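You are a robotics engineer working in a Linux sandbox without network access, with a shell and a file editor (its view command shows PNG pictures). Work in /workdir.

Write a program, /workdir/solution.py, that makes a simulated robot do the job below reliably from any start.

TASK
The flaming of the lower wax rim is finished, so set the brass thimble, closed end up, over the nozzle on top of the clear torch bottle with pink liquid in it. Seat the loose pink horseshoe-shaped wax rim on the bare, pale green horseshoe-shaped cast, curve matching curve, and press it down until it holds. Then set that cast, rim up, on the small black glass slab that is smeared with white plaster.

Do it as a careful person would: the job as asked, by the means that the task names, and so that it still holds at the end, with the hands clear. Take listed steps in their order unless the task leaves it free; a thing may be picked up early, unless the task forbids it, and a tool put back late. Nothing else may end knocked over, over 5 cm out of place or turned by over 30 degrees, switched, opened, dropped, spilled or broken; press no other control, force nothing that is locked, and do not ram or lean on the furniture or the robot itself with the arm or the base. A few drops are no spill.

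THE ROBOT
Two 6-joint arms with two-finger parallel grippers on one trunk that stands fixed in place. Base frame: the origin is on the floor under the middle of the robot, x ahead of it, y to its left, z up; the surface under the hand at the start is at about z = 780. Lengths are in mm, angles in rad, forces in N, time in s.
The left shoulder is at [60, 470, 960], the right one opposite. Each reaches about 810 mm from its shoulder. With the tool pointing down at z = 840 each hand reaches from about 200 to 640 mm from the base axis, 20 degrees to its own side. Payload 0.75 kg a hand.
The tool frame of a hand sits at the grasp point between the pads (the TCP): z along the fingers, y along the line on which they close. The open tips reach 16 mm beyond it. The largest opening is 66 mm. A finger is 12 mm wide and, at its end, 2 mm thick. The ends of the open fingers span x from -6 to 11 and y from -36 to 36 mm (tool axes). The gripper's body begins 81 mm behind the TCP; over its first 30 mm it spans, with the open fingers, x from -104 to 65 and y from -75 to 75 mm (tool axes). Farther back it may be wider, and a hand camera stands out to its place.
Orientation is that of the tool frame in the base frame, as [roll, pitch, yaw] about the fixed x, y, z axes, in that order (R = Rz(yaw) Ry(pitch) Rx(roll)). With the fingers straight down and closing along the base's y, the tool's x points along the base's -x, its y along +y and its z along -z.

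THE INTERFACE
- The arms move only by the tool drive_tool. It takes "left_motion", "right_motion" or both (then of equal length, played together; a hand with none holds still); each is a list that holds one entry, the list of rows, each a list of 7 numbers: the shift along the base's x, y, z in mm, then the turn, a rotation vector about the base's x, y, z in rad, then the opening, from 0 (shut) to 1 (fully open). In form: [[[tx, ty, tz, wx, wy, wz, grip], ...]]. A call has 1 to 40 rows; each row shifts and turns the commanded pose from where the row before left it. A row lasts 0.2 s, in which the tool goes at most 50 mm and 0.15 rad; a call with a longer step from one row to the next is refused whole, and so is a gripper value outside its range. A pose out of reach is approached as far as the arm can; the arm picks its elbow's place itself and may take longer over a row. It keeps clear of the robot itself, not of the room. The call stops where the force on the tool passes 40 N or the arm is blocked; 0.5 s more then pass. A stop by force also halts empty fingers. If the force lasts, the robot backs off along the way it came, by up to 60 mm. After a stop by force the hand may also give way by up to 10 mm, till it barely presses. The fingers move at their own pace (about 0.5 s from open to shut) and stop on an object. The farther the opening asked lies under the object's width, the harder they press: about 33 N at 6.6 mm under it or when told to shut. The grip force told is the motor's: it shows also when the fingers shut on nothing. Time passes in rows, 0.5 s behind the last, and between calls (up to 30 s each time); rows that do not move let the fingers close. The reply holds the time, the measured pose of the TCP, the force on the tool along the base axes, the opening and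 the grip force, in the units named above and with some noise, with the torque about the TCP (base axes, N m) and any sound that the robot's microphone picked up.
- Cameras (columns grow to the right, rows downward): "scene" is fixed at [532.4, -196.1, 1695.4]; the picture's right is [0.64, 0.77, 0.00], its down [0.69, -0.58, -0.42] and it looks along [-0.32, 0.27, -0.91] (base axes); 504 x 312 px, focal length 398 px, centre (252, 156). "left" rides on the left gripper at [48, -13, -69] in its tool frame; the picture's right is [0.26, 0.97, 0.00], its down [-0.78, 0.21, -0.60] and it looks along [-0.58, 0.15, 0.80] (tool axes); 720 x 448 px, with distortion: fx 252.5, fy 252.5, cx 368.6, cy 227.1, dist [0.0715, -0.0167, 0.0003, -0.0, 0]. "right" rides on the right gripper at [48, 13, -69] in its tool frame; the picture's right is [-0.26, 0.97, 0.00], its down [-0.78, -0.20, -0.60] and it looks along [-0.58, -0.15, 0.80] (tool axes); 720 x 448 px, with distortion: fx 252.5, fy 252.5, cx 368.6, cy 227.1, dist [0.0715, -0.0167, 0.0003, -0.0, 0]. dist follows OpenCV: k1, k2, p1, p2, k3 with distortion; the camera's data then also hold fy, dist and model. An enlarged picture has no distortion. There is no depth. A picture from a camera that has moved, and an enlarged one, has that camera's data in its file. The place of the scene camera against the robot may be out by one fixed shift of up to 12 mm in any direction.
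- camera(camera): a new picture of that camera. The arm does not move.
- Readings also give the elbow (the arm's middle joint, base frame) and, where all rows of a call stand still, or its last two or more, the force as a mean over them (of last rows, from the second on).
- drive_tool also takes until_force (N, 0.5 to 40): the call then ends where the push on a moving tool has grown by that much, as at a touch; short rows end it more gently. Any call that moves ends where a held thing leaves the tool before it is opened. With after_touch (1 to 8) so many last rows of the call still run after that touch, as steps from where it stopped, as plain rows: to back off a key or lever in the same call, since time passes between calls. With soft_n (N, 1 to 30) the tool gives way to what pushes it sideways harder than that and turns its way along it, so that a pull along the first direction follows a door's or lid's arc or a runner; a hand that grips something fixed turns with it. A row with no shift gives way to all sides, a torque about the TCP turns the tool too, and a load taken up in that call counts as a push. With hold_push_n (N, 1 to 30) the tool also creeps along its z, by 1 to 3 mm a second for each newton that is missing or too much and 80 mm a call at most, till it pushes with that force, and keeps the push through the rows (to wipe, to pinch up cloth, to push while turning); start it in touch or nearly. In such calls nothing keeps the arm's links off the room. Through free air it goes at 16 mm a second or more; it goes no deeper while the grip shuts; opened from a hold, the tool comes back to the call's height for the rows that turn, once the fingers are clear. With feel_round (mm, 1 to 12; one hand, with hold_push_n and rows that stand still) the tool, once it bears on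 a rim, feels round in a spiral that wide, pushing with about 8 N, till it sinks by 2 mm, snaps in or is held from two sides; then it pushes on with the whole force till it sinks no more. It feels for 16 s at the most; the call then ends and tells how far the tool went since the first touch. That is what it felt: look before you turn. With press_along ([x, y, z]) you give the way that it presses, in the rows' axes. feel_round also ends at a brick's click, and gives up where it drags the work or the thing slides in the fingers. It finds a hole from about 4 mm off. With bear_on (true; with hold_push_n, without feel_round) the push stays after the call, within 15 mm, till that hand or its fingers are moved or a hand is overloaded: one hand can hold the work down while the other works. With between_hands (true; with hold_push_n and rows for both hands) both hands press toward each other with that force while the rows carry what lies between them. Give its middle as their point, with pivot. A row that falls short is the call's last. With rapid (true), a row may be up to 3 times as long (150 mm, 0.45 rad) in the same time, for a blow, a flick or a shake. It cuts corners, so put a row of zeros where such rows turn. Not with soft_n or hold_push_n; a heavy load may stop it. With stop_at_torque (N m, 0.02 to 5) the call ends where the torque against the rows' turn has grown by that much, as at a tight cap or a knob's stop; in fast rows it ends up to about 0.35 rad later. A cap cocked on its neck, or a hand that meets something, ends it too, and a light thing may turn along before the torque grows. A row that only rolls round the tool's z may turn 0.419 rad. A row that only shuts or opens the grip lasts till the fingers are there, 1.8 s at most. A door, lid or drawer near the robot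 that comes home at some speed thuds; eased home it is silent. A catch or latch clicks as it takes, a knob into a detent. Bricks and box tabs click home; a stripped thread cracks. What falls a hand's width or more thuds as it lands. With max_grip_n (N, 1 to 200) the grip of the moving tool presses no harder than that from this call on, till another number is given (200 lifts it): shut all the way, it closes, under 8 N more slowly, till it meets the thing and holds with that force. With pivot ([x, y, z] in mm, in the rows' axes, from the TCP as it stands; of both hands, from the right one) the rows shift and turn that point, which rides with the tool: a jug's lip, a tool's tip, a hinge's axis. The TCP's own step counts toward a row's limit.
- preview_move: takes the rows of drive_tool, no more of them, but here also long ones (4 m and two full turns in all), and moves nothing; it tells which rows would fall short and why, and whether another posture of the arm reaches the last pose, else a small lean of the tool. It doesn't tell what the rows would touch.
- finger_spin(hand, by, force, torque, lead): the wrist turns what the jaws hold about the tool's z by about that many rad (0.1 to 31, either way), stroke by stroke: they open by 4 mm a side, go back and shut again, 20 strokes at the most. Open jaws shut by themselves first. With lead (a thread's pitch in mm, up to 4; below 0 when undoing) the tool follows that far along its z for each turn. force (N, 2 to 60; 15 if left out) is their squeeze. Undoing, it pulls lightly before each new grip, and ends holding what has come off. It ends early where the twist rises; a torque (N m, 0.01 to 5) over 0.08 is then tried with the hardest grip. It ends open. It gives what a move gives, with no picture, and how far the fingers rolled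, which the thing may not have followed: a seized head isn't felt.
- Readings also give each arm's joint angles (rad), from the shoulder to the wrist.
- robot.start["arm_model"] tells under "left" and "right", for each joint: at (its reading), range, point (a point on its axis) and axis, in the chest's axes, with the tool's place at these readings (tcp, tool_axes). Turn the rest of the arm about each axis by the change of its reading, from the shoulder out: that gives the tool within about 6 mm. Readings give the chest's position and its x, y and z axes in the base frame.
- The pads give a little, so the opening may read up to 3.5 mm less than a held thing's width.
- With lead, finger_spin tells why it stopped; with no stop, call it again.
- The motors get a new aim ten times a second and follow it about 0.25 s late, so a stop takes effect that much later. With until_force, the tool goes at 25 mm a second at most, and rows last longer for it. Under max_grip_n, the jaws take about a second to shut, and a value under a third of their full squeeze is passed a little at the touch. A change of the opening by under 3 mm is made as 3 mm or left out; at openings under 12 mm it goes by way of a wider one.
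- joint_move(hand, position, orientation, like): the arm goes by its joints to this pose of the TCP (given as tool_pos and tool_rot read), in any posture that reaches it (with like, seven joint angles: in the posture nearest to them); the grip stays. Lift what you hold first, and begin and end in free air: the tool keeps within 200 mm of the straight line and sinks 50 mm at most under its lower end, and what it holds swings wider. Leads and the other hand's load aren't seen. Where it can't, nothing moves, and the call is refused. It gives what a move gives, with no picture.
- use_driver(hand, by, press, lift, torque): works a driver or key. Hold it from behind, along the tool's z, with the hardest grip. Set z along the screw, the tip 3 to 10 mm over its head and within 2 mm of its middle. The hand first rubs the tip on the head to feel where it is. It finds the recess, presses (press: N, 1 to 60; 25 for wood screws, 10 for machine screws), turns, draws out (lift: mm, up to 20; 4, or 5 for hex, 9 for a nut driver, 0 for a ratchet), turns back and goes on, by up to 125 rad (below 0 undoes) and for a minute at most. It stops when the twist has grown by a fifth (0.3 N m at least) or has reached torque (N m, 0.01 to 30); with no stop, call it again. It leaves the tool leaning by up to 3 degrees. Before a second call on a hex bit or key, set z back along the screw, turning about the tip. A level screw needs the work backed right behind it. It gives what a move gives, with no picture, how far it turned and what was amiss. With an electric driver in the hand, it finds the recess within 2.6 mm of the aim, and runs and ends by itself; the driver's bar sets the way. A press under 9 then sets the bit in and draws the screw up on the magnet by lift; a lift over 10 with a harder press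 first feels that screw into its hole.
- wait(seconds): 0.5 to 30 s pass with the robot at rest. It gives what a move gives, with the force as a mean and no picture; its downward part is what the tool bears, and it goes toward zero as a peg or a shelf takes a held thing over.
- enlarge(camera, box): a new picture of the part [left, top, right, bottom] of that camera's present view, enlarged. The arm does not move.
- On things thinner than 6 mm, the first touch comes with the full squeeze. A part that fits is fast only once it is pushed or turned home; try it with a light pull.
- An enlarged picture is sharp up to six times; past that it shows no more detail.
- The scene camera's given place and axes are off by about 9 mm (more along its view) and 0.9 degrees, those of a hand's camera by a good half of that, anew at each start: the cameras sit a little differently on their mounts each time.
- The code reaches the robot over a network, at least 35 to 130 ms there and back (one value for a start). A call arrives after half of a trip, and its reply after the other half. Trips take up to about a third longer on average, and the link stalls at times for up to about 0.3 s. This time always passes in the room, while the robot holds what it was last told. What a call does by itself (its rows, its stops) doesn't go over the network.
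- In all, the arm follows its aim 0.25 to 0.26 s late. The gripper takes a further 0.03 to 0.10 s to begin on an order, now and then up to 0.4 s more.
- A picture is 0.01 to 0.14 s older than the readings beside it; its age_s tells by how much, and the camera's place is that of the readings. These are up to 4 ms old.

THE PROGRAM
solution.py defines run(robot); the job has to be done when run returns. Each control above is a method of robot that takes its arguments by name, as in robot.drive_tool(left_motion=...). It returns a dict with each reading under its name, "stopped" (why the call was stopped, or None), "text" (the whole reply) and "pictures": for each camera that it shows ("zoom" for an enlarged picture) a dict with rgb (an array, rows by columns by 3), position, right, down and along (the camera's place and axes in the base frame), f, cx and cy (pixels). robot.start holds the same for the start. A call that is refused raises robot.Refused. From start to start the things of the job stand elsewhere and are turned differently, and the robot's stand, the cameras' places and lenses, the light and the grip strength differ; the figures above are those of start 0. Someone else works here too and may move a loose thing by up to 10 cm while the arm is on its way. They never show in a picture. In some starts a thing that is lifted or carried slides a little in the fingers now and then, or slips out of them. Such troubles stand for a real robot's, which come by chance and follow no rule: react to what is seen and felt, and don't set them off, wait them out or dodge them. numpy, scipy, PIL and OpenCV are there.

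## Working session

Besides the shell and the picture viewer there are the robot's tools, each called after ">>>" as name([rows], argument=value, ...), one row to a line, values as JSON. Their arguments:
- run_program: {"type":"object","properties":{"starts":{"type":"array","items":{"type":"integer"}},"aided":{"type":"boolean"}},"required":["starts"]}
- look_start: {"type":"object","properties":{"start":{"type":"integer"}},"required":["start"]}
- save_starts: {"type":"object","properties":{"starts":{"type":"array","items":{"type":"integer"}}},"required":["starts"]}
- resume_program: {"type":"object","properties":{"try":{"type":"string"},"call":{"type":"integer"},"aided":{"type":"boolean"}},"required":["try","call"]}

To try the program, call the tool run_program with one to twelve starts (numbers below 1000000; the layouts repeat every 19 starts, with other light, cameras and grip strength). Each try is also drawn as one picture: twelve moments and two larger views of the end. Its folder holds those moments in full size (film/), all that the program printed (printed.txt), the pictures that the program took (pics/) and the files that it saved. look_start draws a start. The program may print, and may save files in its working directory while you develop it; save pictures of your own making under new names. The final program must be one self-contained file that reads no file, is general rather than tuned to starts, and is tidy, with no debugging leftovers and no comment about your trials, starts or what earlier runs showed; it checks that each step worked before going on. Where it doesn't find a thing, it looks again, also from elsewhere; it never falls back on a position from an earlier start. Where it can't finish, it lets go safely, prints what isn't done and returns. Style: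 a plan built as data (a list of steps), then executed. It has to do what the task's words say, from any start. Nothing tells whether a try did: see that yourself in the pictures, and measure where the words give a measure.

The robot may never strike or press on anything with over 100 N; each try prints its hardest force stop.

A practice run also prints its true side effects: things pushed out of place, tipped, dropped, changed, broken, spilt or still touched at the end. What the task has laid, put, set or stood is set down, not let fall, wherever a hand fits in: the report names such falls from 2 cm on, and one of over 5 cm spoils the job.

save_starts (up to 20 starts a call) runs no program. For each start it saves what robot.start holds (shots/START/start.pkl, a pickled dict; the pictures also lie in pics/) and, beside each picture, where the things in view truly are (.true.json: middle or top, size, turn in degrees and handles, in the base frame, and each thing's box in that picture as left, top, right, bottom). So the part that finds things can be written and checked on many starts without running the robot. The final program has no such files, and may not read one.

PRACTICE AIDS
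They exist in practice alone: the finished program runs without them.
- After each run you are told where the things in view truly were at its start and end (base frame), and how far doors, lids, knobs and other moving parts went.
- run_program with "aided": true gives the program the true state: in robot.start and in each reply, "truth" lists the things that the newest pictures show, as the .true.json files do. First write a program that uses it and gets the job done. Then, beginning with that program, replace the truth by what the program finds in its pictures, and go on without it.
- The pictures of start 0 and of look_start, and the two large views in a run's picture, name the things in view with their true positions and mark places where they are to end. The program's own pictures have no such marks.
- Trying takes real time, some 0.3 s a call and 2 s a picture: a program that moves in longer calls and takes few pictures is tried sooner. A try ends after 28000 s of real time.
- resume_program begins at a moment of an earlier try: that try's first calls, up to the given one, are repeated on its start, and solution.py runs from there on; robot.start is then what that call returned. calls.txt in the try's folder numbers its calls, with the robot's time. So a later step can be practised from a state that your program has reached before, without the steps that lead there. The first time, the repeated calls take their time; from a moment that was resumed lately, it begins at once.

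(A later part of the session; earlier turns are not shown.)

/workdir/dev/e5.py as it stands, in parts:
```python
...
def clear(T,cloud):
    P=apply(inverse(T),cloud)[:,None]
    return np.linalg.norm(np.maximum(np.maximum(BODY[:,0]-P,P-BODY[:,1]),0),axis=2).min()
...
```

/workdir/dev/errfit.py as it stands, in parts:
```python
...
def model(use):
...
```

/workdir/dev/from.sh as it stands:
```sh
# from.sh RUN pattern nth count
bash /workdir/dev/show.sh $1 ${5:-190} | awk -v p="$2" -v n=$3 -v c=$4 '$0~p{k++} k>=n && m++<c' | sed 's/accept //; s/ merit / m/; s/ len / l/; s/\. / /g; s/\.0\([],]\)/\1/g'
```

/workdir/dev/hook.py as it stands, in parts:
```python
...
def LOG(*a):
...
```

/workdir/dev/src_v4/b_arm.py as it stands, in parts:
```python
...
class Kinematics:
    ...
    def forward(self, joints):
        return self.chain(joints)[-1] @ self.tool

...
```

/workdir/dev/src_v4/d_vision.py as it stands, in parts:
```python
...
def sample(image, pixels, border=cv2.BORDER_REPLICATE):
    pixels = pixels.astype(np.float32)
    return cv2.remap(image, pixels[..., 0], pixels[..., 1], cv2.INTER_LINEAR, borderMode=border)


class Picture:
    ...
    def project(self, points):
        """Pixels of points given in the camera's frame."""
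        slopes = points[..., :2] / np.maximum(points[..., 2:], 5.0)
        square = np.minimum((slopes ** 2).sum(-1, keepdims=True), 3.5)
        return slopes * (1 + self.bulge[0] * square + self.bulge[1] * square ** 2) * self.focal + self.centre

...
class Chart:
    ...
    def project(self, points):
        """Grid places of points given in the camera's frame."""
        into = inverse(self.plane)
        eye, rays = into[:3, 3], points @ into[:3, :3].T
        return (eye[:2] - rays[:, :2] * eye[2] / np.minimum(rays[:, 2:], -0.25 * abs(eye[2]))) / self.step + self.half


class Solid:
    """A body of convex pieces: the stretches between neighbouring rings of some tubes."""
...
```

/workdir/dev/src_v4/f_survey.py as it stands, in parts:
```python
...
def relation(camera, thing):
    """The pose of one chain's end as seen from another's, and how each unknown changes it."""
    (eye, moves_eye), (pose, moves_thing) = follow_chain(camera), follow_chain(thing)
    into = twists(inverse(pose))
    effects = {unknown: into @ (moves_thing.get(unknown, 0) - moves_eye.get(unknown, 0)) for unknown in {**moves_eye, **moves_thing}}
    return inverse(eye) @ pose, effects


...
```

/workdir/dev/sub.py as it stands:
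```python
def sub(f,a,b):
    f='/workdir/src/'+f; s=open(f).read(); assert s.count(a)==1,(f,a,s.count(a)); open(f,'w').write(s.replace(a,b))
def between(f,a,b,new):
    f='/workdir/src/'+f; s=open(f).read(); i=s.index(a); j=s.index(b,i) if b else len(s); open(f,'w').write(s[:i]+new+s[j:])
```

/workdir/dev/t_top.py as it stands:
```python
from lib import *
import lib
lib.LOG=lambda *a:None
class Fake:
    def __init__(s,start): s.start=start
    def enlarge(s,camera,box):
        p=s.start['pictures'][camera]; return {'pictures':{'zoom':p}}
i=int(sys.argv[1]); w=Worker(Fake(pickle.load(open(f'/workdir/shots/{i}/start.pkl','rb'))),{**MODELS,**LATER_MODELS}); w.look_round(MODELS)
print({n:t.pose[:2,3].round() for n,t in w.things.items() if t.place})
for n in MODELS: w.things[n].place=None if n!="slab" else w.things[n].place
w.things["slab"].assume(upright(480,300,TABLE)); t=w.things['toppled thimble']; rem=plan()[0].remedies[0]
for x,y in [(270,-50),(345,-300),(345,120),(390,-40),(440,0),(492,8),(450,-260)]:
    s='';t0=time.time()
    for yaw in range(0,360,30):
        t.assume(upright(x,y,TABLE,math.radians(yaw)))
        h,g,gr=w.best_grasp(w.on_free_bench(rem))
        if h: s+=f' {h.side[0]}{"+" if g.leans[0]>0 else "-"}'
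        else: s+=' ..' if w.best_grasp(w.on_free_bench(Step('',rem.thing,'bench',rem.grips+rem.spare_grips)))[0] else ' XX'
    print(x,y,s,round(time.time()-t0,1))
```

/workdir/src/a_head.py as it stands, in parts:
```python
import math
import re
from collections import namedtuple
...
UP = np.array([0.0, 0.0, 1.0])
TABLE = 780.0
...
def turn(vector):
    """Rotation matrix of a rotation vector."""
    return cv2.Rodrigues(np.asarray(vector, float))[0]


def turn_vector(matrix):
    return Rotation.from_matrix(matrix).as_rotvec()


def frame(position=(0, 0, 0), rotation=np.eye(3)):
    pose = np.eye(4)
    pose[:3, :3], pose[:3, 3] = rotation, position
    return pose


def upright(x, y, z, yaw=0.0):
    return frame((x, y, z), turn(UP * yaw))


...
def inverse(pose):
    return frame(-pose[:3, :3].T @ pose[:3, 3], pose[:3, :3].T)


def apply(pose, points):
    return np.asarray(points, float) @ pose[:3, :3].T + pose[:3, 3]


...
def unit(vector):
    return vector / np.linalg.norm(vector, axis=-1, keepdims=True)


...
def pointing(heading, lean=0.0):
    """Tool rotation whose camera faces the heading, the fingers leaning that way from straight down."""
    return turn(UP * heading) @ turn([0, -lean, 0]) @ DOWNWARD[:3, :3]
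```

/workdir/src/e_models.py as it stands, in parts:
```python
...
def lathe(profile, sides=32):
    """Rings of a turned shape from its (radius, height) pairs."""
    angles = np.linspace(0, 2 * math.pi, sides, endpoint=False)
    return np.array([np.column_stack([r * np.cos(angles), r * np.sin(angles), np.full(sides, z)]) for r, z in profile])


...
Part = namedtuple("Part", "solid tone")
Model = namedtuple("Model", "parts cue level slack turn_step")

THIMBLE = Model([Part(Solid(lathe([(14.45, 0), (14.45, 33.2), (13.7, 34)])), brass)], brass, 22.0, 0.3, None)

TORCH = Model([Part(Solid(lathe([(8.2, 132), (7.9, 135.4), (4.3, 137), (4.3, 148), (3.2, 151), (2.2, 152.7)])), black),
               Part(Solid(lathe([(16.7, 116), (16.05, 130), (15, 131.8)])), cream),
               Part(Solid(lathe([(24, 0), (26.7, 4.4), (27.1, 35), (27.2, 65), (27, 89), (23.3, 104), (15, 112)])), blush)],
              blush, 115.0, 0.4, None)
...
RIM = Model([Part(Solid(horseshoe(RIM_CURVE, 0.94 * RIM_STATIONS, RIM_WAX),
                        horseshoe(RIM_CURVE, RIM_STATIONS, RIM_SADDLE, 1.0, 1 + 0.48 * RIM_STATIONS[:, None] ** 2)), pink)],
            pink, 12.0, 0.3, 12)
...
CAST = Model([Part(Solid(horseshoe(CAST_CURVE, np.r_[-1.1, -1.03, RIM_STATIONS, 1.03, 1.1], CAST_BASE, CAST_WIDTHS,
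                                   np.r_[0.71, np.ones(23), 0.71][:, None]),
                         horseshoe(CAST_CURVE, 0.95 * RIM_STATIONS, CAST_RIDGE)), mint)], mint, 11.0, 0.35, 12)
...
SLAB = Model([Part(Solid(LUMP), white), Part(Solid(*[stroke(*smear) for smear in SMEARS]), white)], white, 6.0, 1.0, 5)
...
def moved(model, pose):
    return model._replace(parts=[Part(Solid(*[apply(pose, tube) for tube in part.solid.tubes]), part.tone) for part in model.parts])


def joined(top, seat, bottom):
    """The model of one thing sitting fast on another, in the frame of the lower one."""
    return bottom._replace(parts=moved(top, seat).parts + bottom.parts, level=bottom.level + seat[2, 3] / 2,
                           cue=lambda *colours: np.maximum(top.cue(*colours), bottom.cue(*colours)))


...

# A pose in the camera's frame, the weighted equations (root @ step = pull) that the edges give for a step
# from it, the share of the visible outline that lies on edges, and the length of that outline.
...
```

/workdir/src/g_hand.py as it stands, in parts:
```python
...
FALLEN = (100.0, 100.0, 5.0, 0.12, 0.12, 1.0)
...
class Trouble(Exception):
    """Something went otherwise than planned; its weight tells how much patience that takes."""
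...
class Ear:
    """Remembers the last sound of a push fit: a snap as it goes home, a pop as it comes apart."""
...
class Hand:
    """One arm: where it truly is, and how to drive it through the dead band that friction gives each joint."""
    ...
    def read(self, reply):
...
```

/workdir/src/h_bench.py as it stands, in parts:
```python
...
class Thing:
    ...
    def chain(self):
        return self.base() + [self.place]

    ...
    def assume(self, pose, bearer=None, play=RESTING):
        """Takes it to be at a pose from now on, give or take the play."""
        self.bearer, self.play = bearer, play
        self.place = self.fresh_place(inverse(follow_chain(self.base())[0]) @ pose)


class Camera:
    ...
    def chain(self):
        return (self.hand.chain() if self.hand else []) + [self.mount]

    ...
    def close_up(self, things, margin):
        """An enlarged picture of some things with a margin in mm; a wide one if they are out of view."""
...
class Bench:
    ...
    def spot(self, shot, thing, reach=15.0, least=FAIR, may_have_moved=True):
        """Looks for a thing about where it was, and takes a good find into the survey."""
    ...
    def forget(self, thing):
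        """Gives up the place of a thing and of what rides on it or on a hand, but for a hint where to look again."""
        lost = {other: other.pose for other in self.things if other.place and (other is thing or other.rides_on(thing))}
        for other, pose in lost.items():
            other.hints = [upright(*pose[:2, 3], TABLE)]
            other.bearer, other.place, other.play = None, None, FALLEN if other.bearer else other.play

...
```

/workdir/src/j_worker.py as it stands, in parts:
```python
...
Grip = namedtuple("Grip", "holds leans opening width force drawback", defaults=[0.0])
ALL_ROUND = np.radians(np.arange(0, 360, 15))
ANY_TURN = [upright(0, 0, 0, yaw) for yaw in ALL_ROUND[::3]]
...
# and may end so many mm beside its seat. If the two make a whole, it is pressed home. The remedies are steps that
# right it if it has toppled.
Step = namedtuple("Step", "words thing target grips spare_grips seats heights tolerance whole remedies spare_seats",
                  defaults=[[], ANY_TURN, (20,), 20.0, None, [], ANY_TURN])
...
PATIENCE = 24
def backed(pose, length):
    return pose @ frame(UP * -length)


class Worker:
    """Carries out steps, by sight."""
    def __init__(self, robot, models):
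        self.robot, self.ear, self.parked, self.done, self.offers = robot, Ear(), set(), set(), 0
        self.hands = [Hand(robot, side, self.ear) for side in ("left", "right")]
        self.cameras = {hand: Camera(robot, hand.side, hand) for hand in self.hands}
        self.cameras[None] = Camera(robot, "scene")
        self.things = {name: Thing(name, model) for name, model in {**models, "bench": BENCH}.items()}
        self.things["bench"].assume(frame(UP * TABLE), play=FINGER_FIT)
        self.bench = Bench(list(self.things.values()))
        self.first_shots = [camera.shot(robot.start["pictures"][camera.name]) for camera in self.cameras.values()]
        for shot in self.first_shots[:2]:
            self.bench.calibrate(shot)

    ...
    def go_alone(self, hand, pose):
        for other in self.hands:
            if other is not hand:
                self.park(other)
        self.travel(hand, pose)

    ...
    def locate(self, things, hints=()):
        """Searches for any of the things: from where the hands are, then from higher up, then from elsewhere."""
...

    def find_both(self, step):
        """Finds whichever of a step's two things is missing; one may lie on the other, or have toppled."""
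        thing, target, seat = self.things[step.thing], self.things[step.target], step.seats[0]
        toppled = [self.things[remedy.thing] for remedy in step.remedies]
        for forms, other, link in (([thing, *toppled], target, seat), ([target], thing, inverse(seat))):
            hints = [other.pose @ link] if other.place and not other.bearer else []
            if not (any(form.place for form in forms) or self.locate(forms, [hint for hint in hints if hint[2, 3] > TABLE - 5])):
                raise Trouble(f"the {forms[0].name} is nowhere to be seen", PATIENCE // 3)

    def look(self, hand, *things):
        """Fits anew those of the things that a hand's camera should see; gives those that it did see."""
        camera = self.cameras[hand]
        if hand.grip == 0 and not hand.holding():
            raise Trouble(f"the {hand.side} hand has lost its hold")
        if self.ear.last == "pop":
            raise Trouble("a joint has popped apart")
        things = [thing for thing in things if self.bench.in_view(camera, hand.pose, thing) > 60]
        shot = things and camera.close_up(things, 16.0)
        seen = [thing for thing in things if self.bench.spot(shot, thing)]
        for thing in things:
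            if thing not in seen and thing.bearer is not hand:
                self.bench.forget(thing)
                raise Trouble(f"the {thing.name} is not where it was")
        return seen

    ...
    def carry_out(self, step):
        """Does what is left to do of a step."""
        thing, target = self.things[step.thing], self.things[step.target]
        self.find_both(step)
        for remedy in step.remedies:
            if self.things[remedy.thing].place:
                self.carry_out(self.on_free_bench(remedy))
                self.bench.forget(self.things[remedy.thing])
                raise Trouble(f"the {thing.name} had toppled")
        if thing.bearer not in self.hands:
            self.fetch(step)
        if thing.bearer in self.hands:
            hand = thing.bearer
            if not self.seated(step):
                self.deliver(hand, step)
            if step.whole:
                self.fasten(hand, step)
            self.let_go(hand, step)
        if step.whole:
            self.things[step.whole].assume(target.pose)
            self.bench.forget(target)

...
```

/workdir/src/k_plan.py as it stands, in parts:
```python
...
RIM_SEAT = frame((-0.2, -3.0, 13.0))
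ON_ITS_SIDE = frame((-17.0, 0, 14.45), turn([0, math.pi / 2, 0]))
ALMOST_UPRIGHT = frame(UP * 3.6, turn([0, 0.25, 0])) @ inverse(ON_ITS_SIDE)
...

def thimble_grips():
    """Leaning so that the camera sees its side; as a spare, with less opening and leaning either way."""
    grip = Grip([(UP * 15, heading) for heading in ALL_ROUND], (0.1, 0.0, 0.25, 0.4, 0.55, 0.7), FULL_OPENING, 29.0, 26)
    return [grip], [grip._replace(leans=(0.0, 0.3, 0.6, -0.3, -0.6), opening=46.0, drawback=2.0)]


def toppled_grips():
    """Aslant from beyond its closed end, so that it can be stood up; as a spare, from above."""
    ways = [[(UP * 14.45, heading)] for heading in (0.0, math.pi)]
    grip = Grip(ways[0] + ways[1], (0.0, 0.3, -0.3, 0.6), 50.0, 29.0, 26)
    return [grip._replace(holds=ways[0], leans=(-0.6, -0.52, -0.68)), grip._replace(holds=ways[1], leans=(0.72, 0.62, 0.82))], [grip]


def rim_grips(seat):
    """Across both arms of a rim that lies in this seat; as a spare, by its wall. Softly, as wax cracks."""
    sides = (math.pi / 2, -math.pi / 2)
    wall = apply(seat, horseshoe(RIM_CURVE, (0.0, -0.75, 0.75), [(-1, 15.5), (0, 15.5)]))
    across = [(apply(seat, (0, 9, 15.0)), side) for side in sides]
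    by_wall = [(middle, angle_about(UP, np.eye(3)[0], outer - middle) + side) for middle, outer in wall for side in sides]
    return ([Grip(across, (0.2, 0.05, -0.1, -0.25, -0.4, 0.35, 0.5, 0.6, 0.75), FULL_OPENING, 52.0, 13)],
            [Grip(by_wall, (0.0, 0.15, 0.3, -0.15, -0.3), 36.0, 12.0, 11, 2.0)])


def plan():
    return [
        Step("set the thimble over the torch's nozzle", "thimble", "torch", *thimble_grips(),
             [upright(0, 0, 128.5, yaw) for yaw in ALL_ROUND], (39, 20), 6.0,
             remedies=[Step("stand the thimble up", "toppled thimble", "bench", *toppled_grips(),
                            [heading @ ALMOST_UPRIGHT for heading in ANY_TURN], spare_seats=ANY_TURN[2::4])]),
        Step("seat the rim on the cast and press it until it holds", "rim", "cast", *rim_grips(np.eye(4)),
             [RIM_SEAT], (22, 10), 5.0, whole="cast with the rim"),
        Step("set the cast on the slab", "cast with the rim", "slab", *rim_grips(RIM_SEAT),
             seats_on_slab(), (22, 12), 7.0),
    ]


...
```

```bash
cd /workdir; cat > /tmp/e4.py <<'EOF'
import sys; sys.path.insert(0,'/workdir/dev')
from sub import *
sub('e_models.py','''Model = namedtuple("Model", "parts cue level slack turn_step")

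THIMBLE = Model([Part(Solid(lathe([(14.45, 0), (14.45, 33.2), (13.7, 34)])), brass)], brass, 22.0, 0.3, None)
''','''Model = namedtuple("Model", "parts cue level slack turn_step cup", defaults=[None])

# A cup's outline is the same either way round. This is its own frame, mouth at the origin, in the model's frame,
# and the model and the turn that hold if its ends prove to be the other way round.
Cup = namedtuple("Cup", "frame reverse turn")

THIMBLE = Model([Part(Solid(lathe([(14.45, 0), (14.45, 33.2), (13.7, 34)])), brass)], brass, 22.0, 0.3, None,
                Cup(np.eye(4), "upturned thimble", math.pi / 2))
''')
sub('e_models.py','''def joined(''','''def tumbled(model, cup, **changes):
    """The model of a cup that lies otherwise than upright."""
    return moved(model, cup.frame)._replace(cup=cup, **changes)


def joined(''')
sub('e_models.py','''# A pose in the camera's frame, the weighted''','''def wrong_way_round(picture, pose):
    """Whether the thimble's near end is even where it should show a lip round a shaded hollow, or the reverse."""
    mouth_is_near = inverse(pose)[2, 3] < 17
    rings = lathe([(radius, 0 if mouth_is_near else 34) for radius in (3, 5, 7, 9, 11, 13.2, 13.8)])
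    light = sample(picture.colours[0], picture.project(apply(pose, rings)))
    unevenness = np.ptp(np.percentile(light[:5], (10, 90))) + np.median(light[5:].max(0) - light[4])
    LOG("ends", mouth_is_near, unevenness)
    return (unevenness > 0.54) != mouth_is_near


# A pose in the camera's frame, the weighted''')
sub('j_worker.py','''        self.robot, self.ear, self.parked, self.done, self.offers = robot, Ear(), set(), set(), 0
''','''        self.robot, self.ear, self.offers = robot, Ear(), 0
        self.parked, self.doubtful, self.done = set(), set(), set()
''')
between('j_worker.py','    def find_both(self','    def look(self','''    def check_ends(self, thing):
        """Looks at one end of a cup from near by, to tell which way round it is."""
        cup, middle, views = thing.model.cup, apply(thing.pose, UP * thing.model.level), []
        for hand in self.hands:
            room = self.room(hand)
            for heading, lean in itertools.product(ALL_ROUND[::2], (0.1, 0.5)):
                pose = backed(frame(middle, pointing(heading, lean)), 90.0)
                facing = abs((thing.pose @ cup.frame)[:3, 2] @ unit(middle - (pose @ self.cameras[hand].mount.pose)[:3, 3]))
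                views.append((room.cost(pose) - 12 * min(facing, 0.7), hand, pose))
        cost, hand, pose = min(views, key=lambda view: view[0])
        if cost == math.inf:
            self.bench.forget(thing)
            raise Trouble(f"no hand can get near the {thing.name}")
        self.go_alone(hand, pose)
        shot = self.cameras[hand].close_up([thing], 20.0)
        if not self.bench.spot(shot, thing, least=self.bench.GOOD):
            self.bench.forget(thing)
            raise Trouble(f"the {thing.name} is not where it was")
        self.doubtful.clear()
        if wrong_way_round(shot.picture, relation(shot.chain, thing.chain())[0] @ cup.frame):
            pose = thing.pose @ upright(0, 0, 0, cup.turn)
            self.bench.forget(thing)
            self.things[cup.reverse].assume(pose, play=FALLEN)

    def find_both(self, step):
        """Finds whichever of a step's two things is missing; one may lie on the other, or have tumbled."""
        thing, target, seat = self.things[step.thing], self.things[step.target], step.seats[0]
        tumbled_forms = [self.things[remedy.thing] for remedy in step.remedies]
        for forms, other, link in (([thing, *tumbled_forms], target, seat), ([target], thing, inverse(seat))):
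            if not any(form.place for form in forms):
                self.doubtful.update(form for form in forms if form.model.cup)
                hints = [other.pose @ link] if other.place and not other.bearer else []
                if not self.locate(forms, [hint for hint in hints if hint[2, 3] > TABLE - 5]):
                    raise Trouble(f"the {forms[0].name} is nowhere to be seen", PATIENCE // 3)
            for form in forms:
                if form.place and form in self.doubtful:
                    self.check_ends(form)

''')
sub('a_head.py','import math\n','import itertools\nimport math\n')
sub('j_worker.py','had toppled','had tumbled')
sub('j_worker.py','right it if it has toppled.','right it if it has tumbled.')
between('k_plan.py','ON_ITS_SIDE =','def thimble_grips(','''ON_ITS_SIDE = Cup(frame((-17.0, 0, 14.45), turn([0, math.pi / 2, 0])), "toppled thimble", math.pi)
ON_ITS_HEAD = Cup(frame((0, 0, 34.0), turn([0, math.pi, 0])), "thimble", 0.0)
MODELS = {"thimble": THIMBLE, "torch": TORCH, "rim": RIM, "cast": CAST, "slab": SLAB}
LATER_MODELS = {"cast with the rim": joined(RIM, RIM_SEAT, CAST),
                "toppled thimble": tumbled(THIMBLE, ON_ITS_SIDE, level=14.0, turn_step=15),
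                "upturned thimble": tumbled(THIMBLE, ON_ITS_HEAD)}


''')
between('k_plan.py','def toppled_grips(','def rim_grips(','''def tipping(words, thing, height, half_length):
    """The step that takes the tumbled thimble aslant by its middle and tips it so far that it settles on its next face."""
    ways, short = [(UP * height, heading) for heading in (0.0, math.pi)], 0.25
    from_above = Grip(ways, (0.0, 0.3, -0.3, 0.6), 50.0, 29.0, 26)
    aslant = [from_above._replace(holds=ways[:1], leans=(-0.6, -0.52, -0.68)), from_above._replace(holds=ways[1:], leans=(0.72, 0.62, 0.82))]
    middle = UP * (half_length * math.cos(short) + height * math.sin(short))
    tipped = frame(middle, turn([0, short - math.pi / 2, 0])) @ frame(UP * -height)
    return Step(words, thing, "bench", aslant, [from_above], [each @ tipped for each in ANY_TURN], spare_seats=ANY_TURN[2::4])


''')
between('k_plan.py','             remedies=[','        Step("seat the rim','''             remedies=[tipping("lay the thimble on its side", "upturned thimble", 17.0, 14.45),
                       tipping("stand the thimble up", "toppled thimble", 14.45, 17.0)]),
''')
EOF
python3 /tmp/e4.py; cat > dev/drop.py <<'EOF'


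# dev only: opens the fingers once while the thimble is carried, to try the recovery
FS = dict(n=0, done=False, w=None)
_take, _follow = Worker.take, Hand.follow
def take(self, hand, thing, *a):
    _take(self, hand, thing, *a); FS.update(n=0, w=self)
def follow(self, path, touching=False):
    FS['n'] += self.grip == 0
    if not FS['done'] and self.grip == 0 and FS['n'] == 2:
        FS['done'] = True; rng = np.random.default_rng(int(abs(self.robot.start['left_tool_pos'][2] * 10)))
        k = int(rng.integers(3, 9)); cmd = [j - self.bias for j in path[:k + 3]]; grips = [0.0] * k + [0.7] * 3
        rows, last = [], self.aim
        for c, g in zip(cmd, grips):
            a = self.kinematics.forward(c); rows.append([float(v) for v in np.r_[(a[:3, 3] - last[:3, 3]).clip(-34, 34), turn_vector(a[:3, :3] @ last[:3, :3].T).clip(-.085, .085), g]]); last = frame(last[:3, 3] + rows[-1][:3], turn(rows[-1][3:6]) @ last[:3, :3])
        self.read(self.robot.drive_tool(**{self.side + '_motion': [rows]}, max_grip_n=200)); self.aim = self.told if self.reply['stopped'] else last
        LOG('TEXT', 'FAULT', k, self.pose[:3, 3])
        raise Trouble('injected')
    _follow(self, path, touching)
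Worker.take, Hand.follow = take, follow
_plan = plan
plan = lambda: _plan()[:1]
EOF
bash dev/mk.sh dev/drop.py; cd dev; export OMP_NUM_THREADS=1; sed -i 's/remedies\[0\]/remedies[1]/' t_top.py; python3 t_top.py 2; sed "s/remedies\[1\]/remedies[0]/; s/'toppled thimble'/'upturned thimble'/" t_top.py > /tmp/t_top2.py; PYTHONPATH=. python3 /tmp/t_top2.py 2
```

```text
{'thimble': array([437.,   3.]), 'torch': array([ 352., -145.]), 'rim': array([344.,  15.]), 'cast': array([333., 246.]), 'slab': array([467., 105.]), 'bench': array([0., 0.])}
270 -50  r- l- l- l- .. .. .. .. .. r+ r- r- 1.7
345 -300  r- r- r- r- r- r+ r+ .. r- r- r- r- 1.5
345 120  l- l- l- l- l+ l+ l+ l+ l- l- l- l- 1.8
390 -40  .. .. l- l- l+ r- r- r- r- r- r- r- 1.7
440 0  .. .. l- l- l- l- r- r- r- r- r- .. 1.7
492 8  .. .. .. l+ l- l- l+ r- r- r+ .. .. 1.5
450 -260  r- r- r- r- r- r- r- .. r- r- r- r- 1.5Traceback (most recent call last):
  File "/tmp/t_top2.py", line 1, in <module>
    from lib import *
  File "/workdir/dev/lib.py", line 2, in <module>
    exec(''.join(open(f).read() for f in sorted(glob.glob('/workdir/src/[a-y]*.py'))))
    ~~~~^^^^^^^^^^^^^^^^^^^^^^^^^^^^^^^^^^^^^^^^^^^^^^^^^^^^^^^^^^^^^^^^^^^^^^^^^^^^^^
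  File "<string>", line 6, in <module>
ModuleNotFoundError: No module named 'cv2'
```

```bash
cd /workdir; ls; ls dev src runs; cat dev/mk.sh; cat dev/drop.py; wc -l src/*
```

```text
__pycache__
dev
pics
runs
shots
solution.py
src
start0
dev:
_t.py
a1.py
a2.py
a3.py
a4.py
a6.py
a7.py
a8.py
a9.py
again.py
again2.py
ba.py
bundle.pkl
bundle.py
carve.py
drop.py
e3.py
e4.py
e5.py
e6.py
e7.py
e8.py
errfit.py
exp2_head.py
exp_head.py
faces.py
faces2.py
fault.py
fing.png
fit_cast.png
fit_rim.png
fitfinger.py
fitshape.py
from.sh
grip.py
hook.py
kin.py
lay.py
lib.py
m.png
m2.png
mk.sh
mont.py
plate.py
probe.py
rel.py
replay.py
seqs.pkl
shapes.pkl
sheet.py
sheet0.png
sheet1.png
show.sh
slab.npy
src_v1
src_v2
src_v3
src_v4
stiff.py
stiff2.py
stiff3.py
stiff4.py
stiff5.py
stiff6.py
sub.py
sum.py
t0.py
t_det.py
t_kin.py
t_top.py
tile.py
truth.py
v1.py
v2.py
v3.py
v4.py

runs:
002_start7
003_start0
004_start0
005_start10
006_start10
007_start0
008_start1
008_start12
008_start14
008_start16
008_start3
008_start4
008_start7
008_start8
009_start0
010_start0
010_start5
010_start9
011_start0
011_start2
011_start6
012_start0
013_start0
013_start2
014_start2
014_start5
015_start0
015_start3
016_start0
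016_start12
016_start3
016_start7
017_start1
017_start10
017_start11
017_start13
017_start14
017_start15
017_start2
017_start4
017_start5
017_start6
017_start8
017_start9
018_start0
018_start1
018_start2
018_start4
018_start6
018_start9
019_start0
019_start1
019_start4
019_start6
019_start9
020_start0
020_start16
020_start17
020_start18
020_start19
020_start2
020_start20
020_start21
020_start22
020_start23
020_start24
020_start5
021_start22
022_start9
023_start0
023_start12
023_start16
023_start18
023_start2
023_start21
023_start23
023_start25
023_start26
023_start27
023_start5
023_start7
024_start0
024_start12
024_start16
024_start18
024_start2
024_start21
024_start23
024_start25
024_start26
024_start27
024_start5
024_start7
025_start0
025_start12
025_start16
025_start18
025_start2
025_start21
025_start25
025_start26
025_start28
025_start5
026_start0
026_start22
026_start29
026_start3

src:
a_head.py
b_arm.py
d_vision.py
e_models.py
f_survey.py
g_hand.py
h_bench.py
i_room.py
j_worker.py
k_plan.py
cd /workdir; cat src/[a-y]*.py $1 dev/hook.py > solution.py; python3 -m py_compile solution.py


# dev only: opens the fingers once while the thimble is carried, to try the recovery
FS = dict(n=0, done=False, w=None)
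_take, _follow = Worker.take, Hand.follow
def take(self, hand, thing, *a):
    _take(self, hand, thing, *a); FS.update(n=0, w=self)
def follow(self, path, touching=False):
    FS['n'] += self.grip == 0
    if not FS['done'] and self.grip == 0 and FS['n'] == 2:
        FS['done'] = True; rng = np.random.default_rng(int(abs(self.robot.start['left_tool_pos'][2] * 10)))
        k = int(rng.integers(3, 9)); cmd = [j - self.bias for j in path[:k + 3]]; grips = [0.0] * k + [0.7] * 3
        rows, last = [], self.aim
        for c, g in zip(cmd, grips):
            a = self.kinematics.forward(c); rows.append([float(v) for v in np.r_[(a[:3, 3] - last[:3, 3]).clip(-34, 34), turn_vector(a[:3, :3] @ last[:3, :3].T).clip(-.085, .085), g]]); last = frame(last[:3, 3] + rows[-1][:3], turn(rows[-1][3:6]) @ last[:3, :3])
        self.read(self.robot.drive_tool(**{self.side + '_motion': [rows]}, max_grip_n=200)); self.aim = self.told if self.reply['stopped'] else last
        LOG('TEXT', 'FAULT', k, self.pose[:3, 3])
        raise Trouble('injected')
    _follow(self, path, touching)
Worker.take, Hand.follow = take, follow
_plan = plan
plan = lambda: _plan()[:1]
   89 src/a_head.py
   58 src/b_arm.py
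  106 src/d_vision.py
  233 src/e_models.py
  109 src/f_survey.py
  184 src/g_hand.py
  205 src/h_bench.py
   98 src/i_room.py
  411 src/j_worker.py
   78 src/k_plan.py
 1571 total
```

```bash
cd /workdir; cat src/a_head.py src/b_arm.py src/d_vision.py
```

```text
import itertools
import math
import re
from collections import namedtuple

import cv2
import numpy as np
from scipy.linalg import block_diag
from scipy.spatial.transform import Rotation

UP = np.array([0.0, 0.0, 1.0])
TABLE = 780.0
FULL_OPENING = 66.0
DOWNWARD = np.diag([-1.0, 1.0, -1.0, 1.0])


# ------------------------------------------------------------------ geometry

def turn(vector):
    """Rotation matrix of a rotation vector."""
    return cv2.Rodrigues(np.asarray(vector, float))[0]


def turn_vector(matrix):
    return Rotation.from_matrix(matrix).as_rotvec()


def frame(position=(0, 0, 0), rotation=np.eye(3)):
    pose = np.eye(4)
    pose[:3, :3], pose[:3, 3] = rotation, position
    return pose


def upright(x, y, z, yaw=0.0):
    return frame((x, y, z), turn(UP * yaw))


def small(vector):
    """Pose of a shift and a rotation vector."""
    return frame(vector[:3], turn(vector[3:]))


def difference(pose):
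    """Shift and rotation vector of a pose."""
    return np.r_[pose[:3, 3], turn_vector(pose[:3, :3])]


def inverse(pose):
    return frame(-pose[:3, :3].T @ pose[:3, 3], pose[:3, :3].T)


def apply(pose, points):
    return np.asarray(points, float) @ pose[:3, :3].T + pose[:3, 3]


def twists(pose):
    """How small shifts and turns along a pose's own axes move everything that rides on it."""
    rotation = pose[:3, :3]
    return np.block([[rotation, np.cross(pose[:3, 3], rotation.T).T], [np.zeros((3, 3)), rotation]])


def raised(pose, height):
    return frame(UP * height) @ pose


def yaw_of(pose):
    return math.atan2(pose[1, 0] - pose[0, 1], pose[0, 0] + pose[1, 1])


def tilt_of(pose):
    return math.acos(np.clip(pose[2, 2], -1, 1))


def wrapped(angle):
    return (angle + math.pi) % (2 * math.pi) - math.pi


def unit(vector):
    return vector / np.linalg.norm(vector, axis=-1, keepdims=True)


def angle_about(axis, a, b):
    """The turn about the axis that takes a toward b."""
    return math.atan2(np.linalg.det([axis, a, b]), a @ b - (a @ axis) * (b @ axis))


def pointing(heading, lean=0.0):
    """Tool rotation whose camera faces the heading, the fingers leaning that way from straight down."""
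    return turn(UP * heading) @ turn([0, -lean, 0]) @ DOWNWARD[:3, :3]


# ------------------------------------------------------------------ the arms

class Kinematics:
    """One arm's six joints, the last three of which meet in the wrist."""

    JOINTS = [0, 1, 3, 4, 5, 6]

    def __init__(self, model, chest):
        self.rest = np.array(model["at"])[self.JOINTS]
        self.limits = np.array(model["range"])[self.JOINTS]
        self.points = np.array(model["point"])[self.JOINTS] + chest
        self.axes = unit(np.array(model["axis"])[self.JOINTS])
        rotation = Rotation.from_matrix(np.array(model["tool_axes"]).T).as_matrix()
        self.tool = frame(np.array(model["tcp"]) + chest, rotation)
        self.shoulder, self.elbow, self.wrist = self.points[[1, 2, 4]]
        self.links = np.linalg.norm([self.elbow - self.shoulder, self.wrist - self.elbow], axis=1)

    def chain(self, joints):
        """How each link has moved from its place in the model."""
        moved = [np.eye(4)]
        for axis, point, angle in zip(self.axes, self.points, joints - self.rest):
            rotation = turn(axis * angle)
            moved.append(moved[-1] @ frame(point - rotation @ point, rotation))
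        return moved[1:]

    def forward(self, joints):
        return self.chain(joints)[-1] @ self.tool

    def twists(self, joints):
        """How each joint moves everything that rides on the tool."""
        chain = self.chain(joints)
        axes = np.array([link[:3, :3] @ axis for link, axis in zip(chain, self.axes)])
        points = np.array([apply(link, point) for link, point in zip(chain, self.points)])
        return np.vstack([np.cross(points, axes).T, axes.T])

    def solve(self, pose):
        """Joint angles for a tool pose with the elbow up; None beyond the arm's length."""
        motion = pose @ inverse(self.tool)
        reach, first = apply(motion, self.wrist) - self.shoulder, self.wrist - self.shoulder
        upper, fore = self.links
        bend = [(v @ v - upper ** 2 - fore ** 2) / (2 * upper * fore) for v in (reach, first)]
        if abs(bend[0]) >= 1:
            return None
        a = self.axes
        q = np.zeros(6)
        q[0] = angle_about(a[0], first, reach)
        q[2] = math.acos(bend[0]) - math.acos(bend[1])
        bent = self.elbow - self.shoulder + turn(a[2] * q[2]) @ (self.wrist - self.elbow)
        q[1] = angle_about(a[1], bent, turn(-a[0] * q[0]) @ reach)
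        rest = (turn(a[0] * q[0]) @ turn(a[1] * q[1]) @ turn(a[2] * q[2])).T @ motion[:3, :3]
        along = rest @ a[5]
        offset = angle_about(a[4], a[3], a[5])
        q[4] = math.copysign(math.acos(np.clip(a[3] @ along, -1, 1)), offset) - offset
        q[3] = angle_about(a[3], turn(a[4] * q[4]) @ a[5], along)
        q[5] = angle_about(a[5], a[4], (turn(a[3] * q[3]) @ turn(a[4] * q[4])).T @ rest @ a[4])
        return wrapped(q + self.rest)


# ------------------------------------------------------------------ pictures and outlines

def told_place(data):
    """The pose of a picture's camera as the robot tells it."""
    axes = Rotation.from_matrix(np.column_stack([data["right"], data["down"], data["along"]]))
    return frame(data["position"], axes.as_matrix())


def sample(image, pixels, border=cv2.BORDER_REPLICATE):
    pixels = pixels.astype(np.float32)
    return cv2.remap(image, pixels[..., 0], pixels[..., 1], cv2.INTER_LINEAR, borderMode=border)


class Picture:
    """A picture, its colours held as logarithms of their ratio to the bench's grey."""

    def __init__(self, data, grey=np.ones(3)):
        rgb = cv2.GaussianBlur(data["rgb"].astype(np.float32), (0, 0), 0.8)
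        self.colours = np.moveaxis(np.log((rgb + 8) / grey).astype(np.float32), 2, 0)
        self.size = np.array(rgb.shape[1::-1])
        self.focal = np.array([data["f"], data.get("fy", data["f"])])
        self.centre = np.array([data["cx"], data["cy"]]) - 0.5
        self.bulge = np.array(data.get("dist", (0, 0)))[:2]

    def project(self, points):
        """Pixels of points given in the camera's frame."""
        slopes = points[..., :2] / np.maximum(points[..., 2:], 5.0)
        square = np.minimum((slopes ** 2).sum(-1, keepdims=True), 3.5)
        return slopes * (1 + self.bulge[0] * square + self.bulge[1] * square ** 2) * self.focal + self.centre

    def blank(self):
        return np.zeros(self.size[::-1], np.uint8)

    def shows(self, pixels, hidden):
        """Which of these pixels lie inside the picture and outside a mask."""
        return sample(1 - hidden, pixels[None], cv2.BORDER_CONSTANT)[0] > 0


class Chart:
    """A square grid on the xy plane of a pose, on which a camera's view can be laid out."""

    def __init__(self, plane, reach, step):
        self.plane, self.step, self.half = plane, step, int(reach / step)

    def blank(self):
        return np.zeros((2 * self.half + 1,) * 2, np.uint8)

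    def points(self):
        line = np.arange(-self.half, self.half + 1) * self.step
        return apply(self.plane, np.stack(np.meshgrid(line, line, [0.0]), -1)[:, :, 0])

    def project(self, points):
        """Grid places of points given in the camera's frame."""
        into = inverse(self.plane)
        eye, rays = into[:3, 3], points @ into[:3, :3].T
        return (eye[:2] - rays[:, :2] * eye[2] / np.minimum(rays[:, 2:], -0.25 * abs(eye[2]))) / self.step + self.half


class Solid:
    """A body of convex pieces: the stretches between neighbouring rings of some tubes."""

    def __init__(self, *tubes):
        self.tubes, self.points = tubes, np.vstack([tube.reshape(-1, 3) for tube in tubes])
        self.pieces, first = [], 0
        for count, around, _ in (tube.shape for tube in tubes):
            self.pieces += [first + np.arange(k * around, (k + 2) * around) for k in range(count - 1)]
            first += count * around

    def cover(self, picture, pose, mask):
        """Marks what it covers in a mask and gives each piece's hull; the pose is in the camera's frame."""
        pixels = np.clip(picture.project(apply(pose, self.points)), -9000, 9000).astype(np.float32)
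        hulls = [piece[cv2.convexHull(pixels[piece], returnPoints=False)[:, 0]] for piece in self.pieces]
        for hull in hulls:
            cv2.fillConvexPoly(mask, np.round(pixels[hull] * 8).astype(np.int32), 1, shift=3)
        return hulls

    def outline(self, picture, pose, hidden):
        """Points on its visible outline, their outward normals in the picture and the length each stands for.

        What it covers is added to the mask of hidden pixels.
        """
        edges = np.vstack([np.column_stack([hull, np.roll(hull, -1)]) for hull in self.cover(picture, pose, hidden)])
        ends = picture.project(apply(pose, self.points))[edges]
        way = ends[:, 1] - ends[:, 0]
        lengths = np.linalg.norm(way, axis=1) * max(pose[2, 3], 20.0) / picture.focal[0]
        counts = np.clip(np.ceil(lengths / 1.5), 1, 60).astype(int)
        edge = np.repeat(np.arange(len(edges)), counts)
        share = ((np.arange(len(edge)) - (counts.cumsum() - counts)[edge] + 0.5) / counts[edge])[:, None]
        points = self.points[edges[edge, 0]] * (1 - share) + self.points[edges[edge, 1]] * share
        normals = unit(way[edge, ::-1] * [1, -1] + 1e-9)
        pixels = picture.project(apply(pose, points))
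        seen = picture.shows(pixels + 2.5 * normals, hidden) & ((pixels > 3) & (pixels < picture.size - 4)).all(1)
        return points[seen], normals[seen], (lengths / counts)[edge][seen]


def find_edges(tone, pixels, normals, reach):
    """How far along each normal the tone falls most steeply, and by how much it falls there."""
    steps = np.arange(-reach - 3, reach + 4)
    profile = sample(tone, pixels[:, None] + normals[:, None] * steps[:, None])
    fall = profile[:, :-4] + profile[:, 1:-3] - profile[:, 3:-1] - profile[:, 4:]
    best = 1 + (fall * (1 - 0.4 * (steps[2:-2] / reach) ** 2))[:, 1:-1].argmax(1)
    before, peak, after = (fall[np.arange(len(fall)), best + k] for k in (-1, 0, 1))
    bend = np.minimum(before - 2 * peak + after, -1e-9)
    return steps[2:-2][best] + np.clip(0.5 * (before - after) / bend, -1, 1), peak / 2
```

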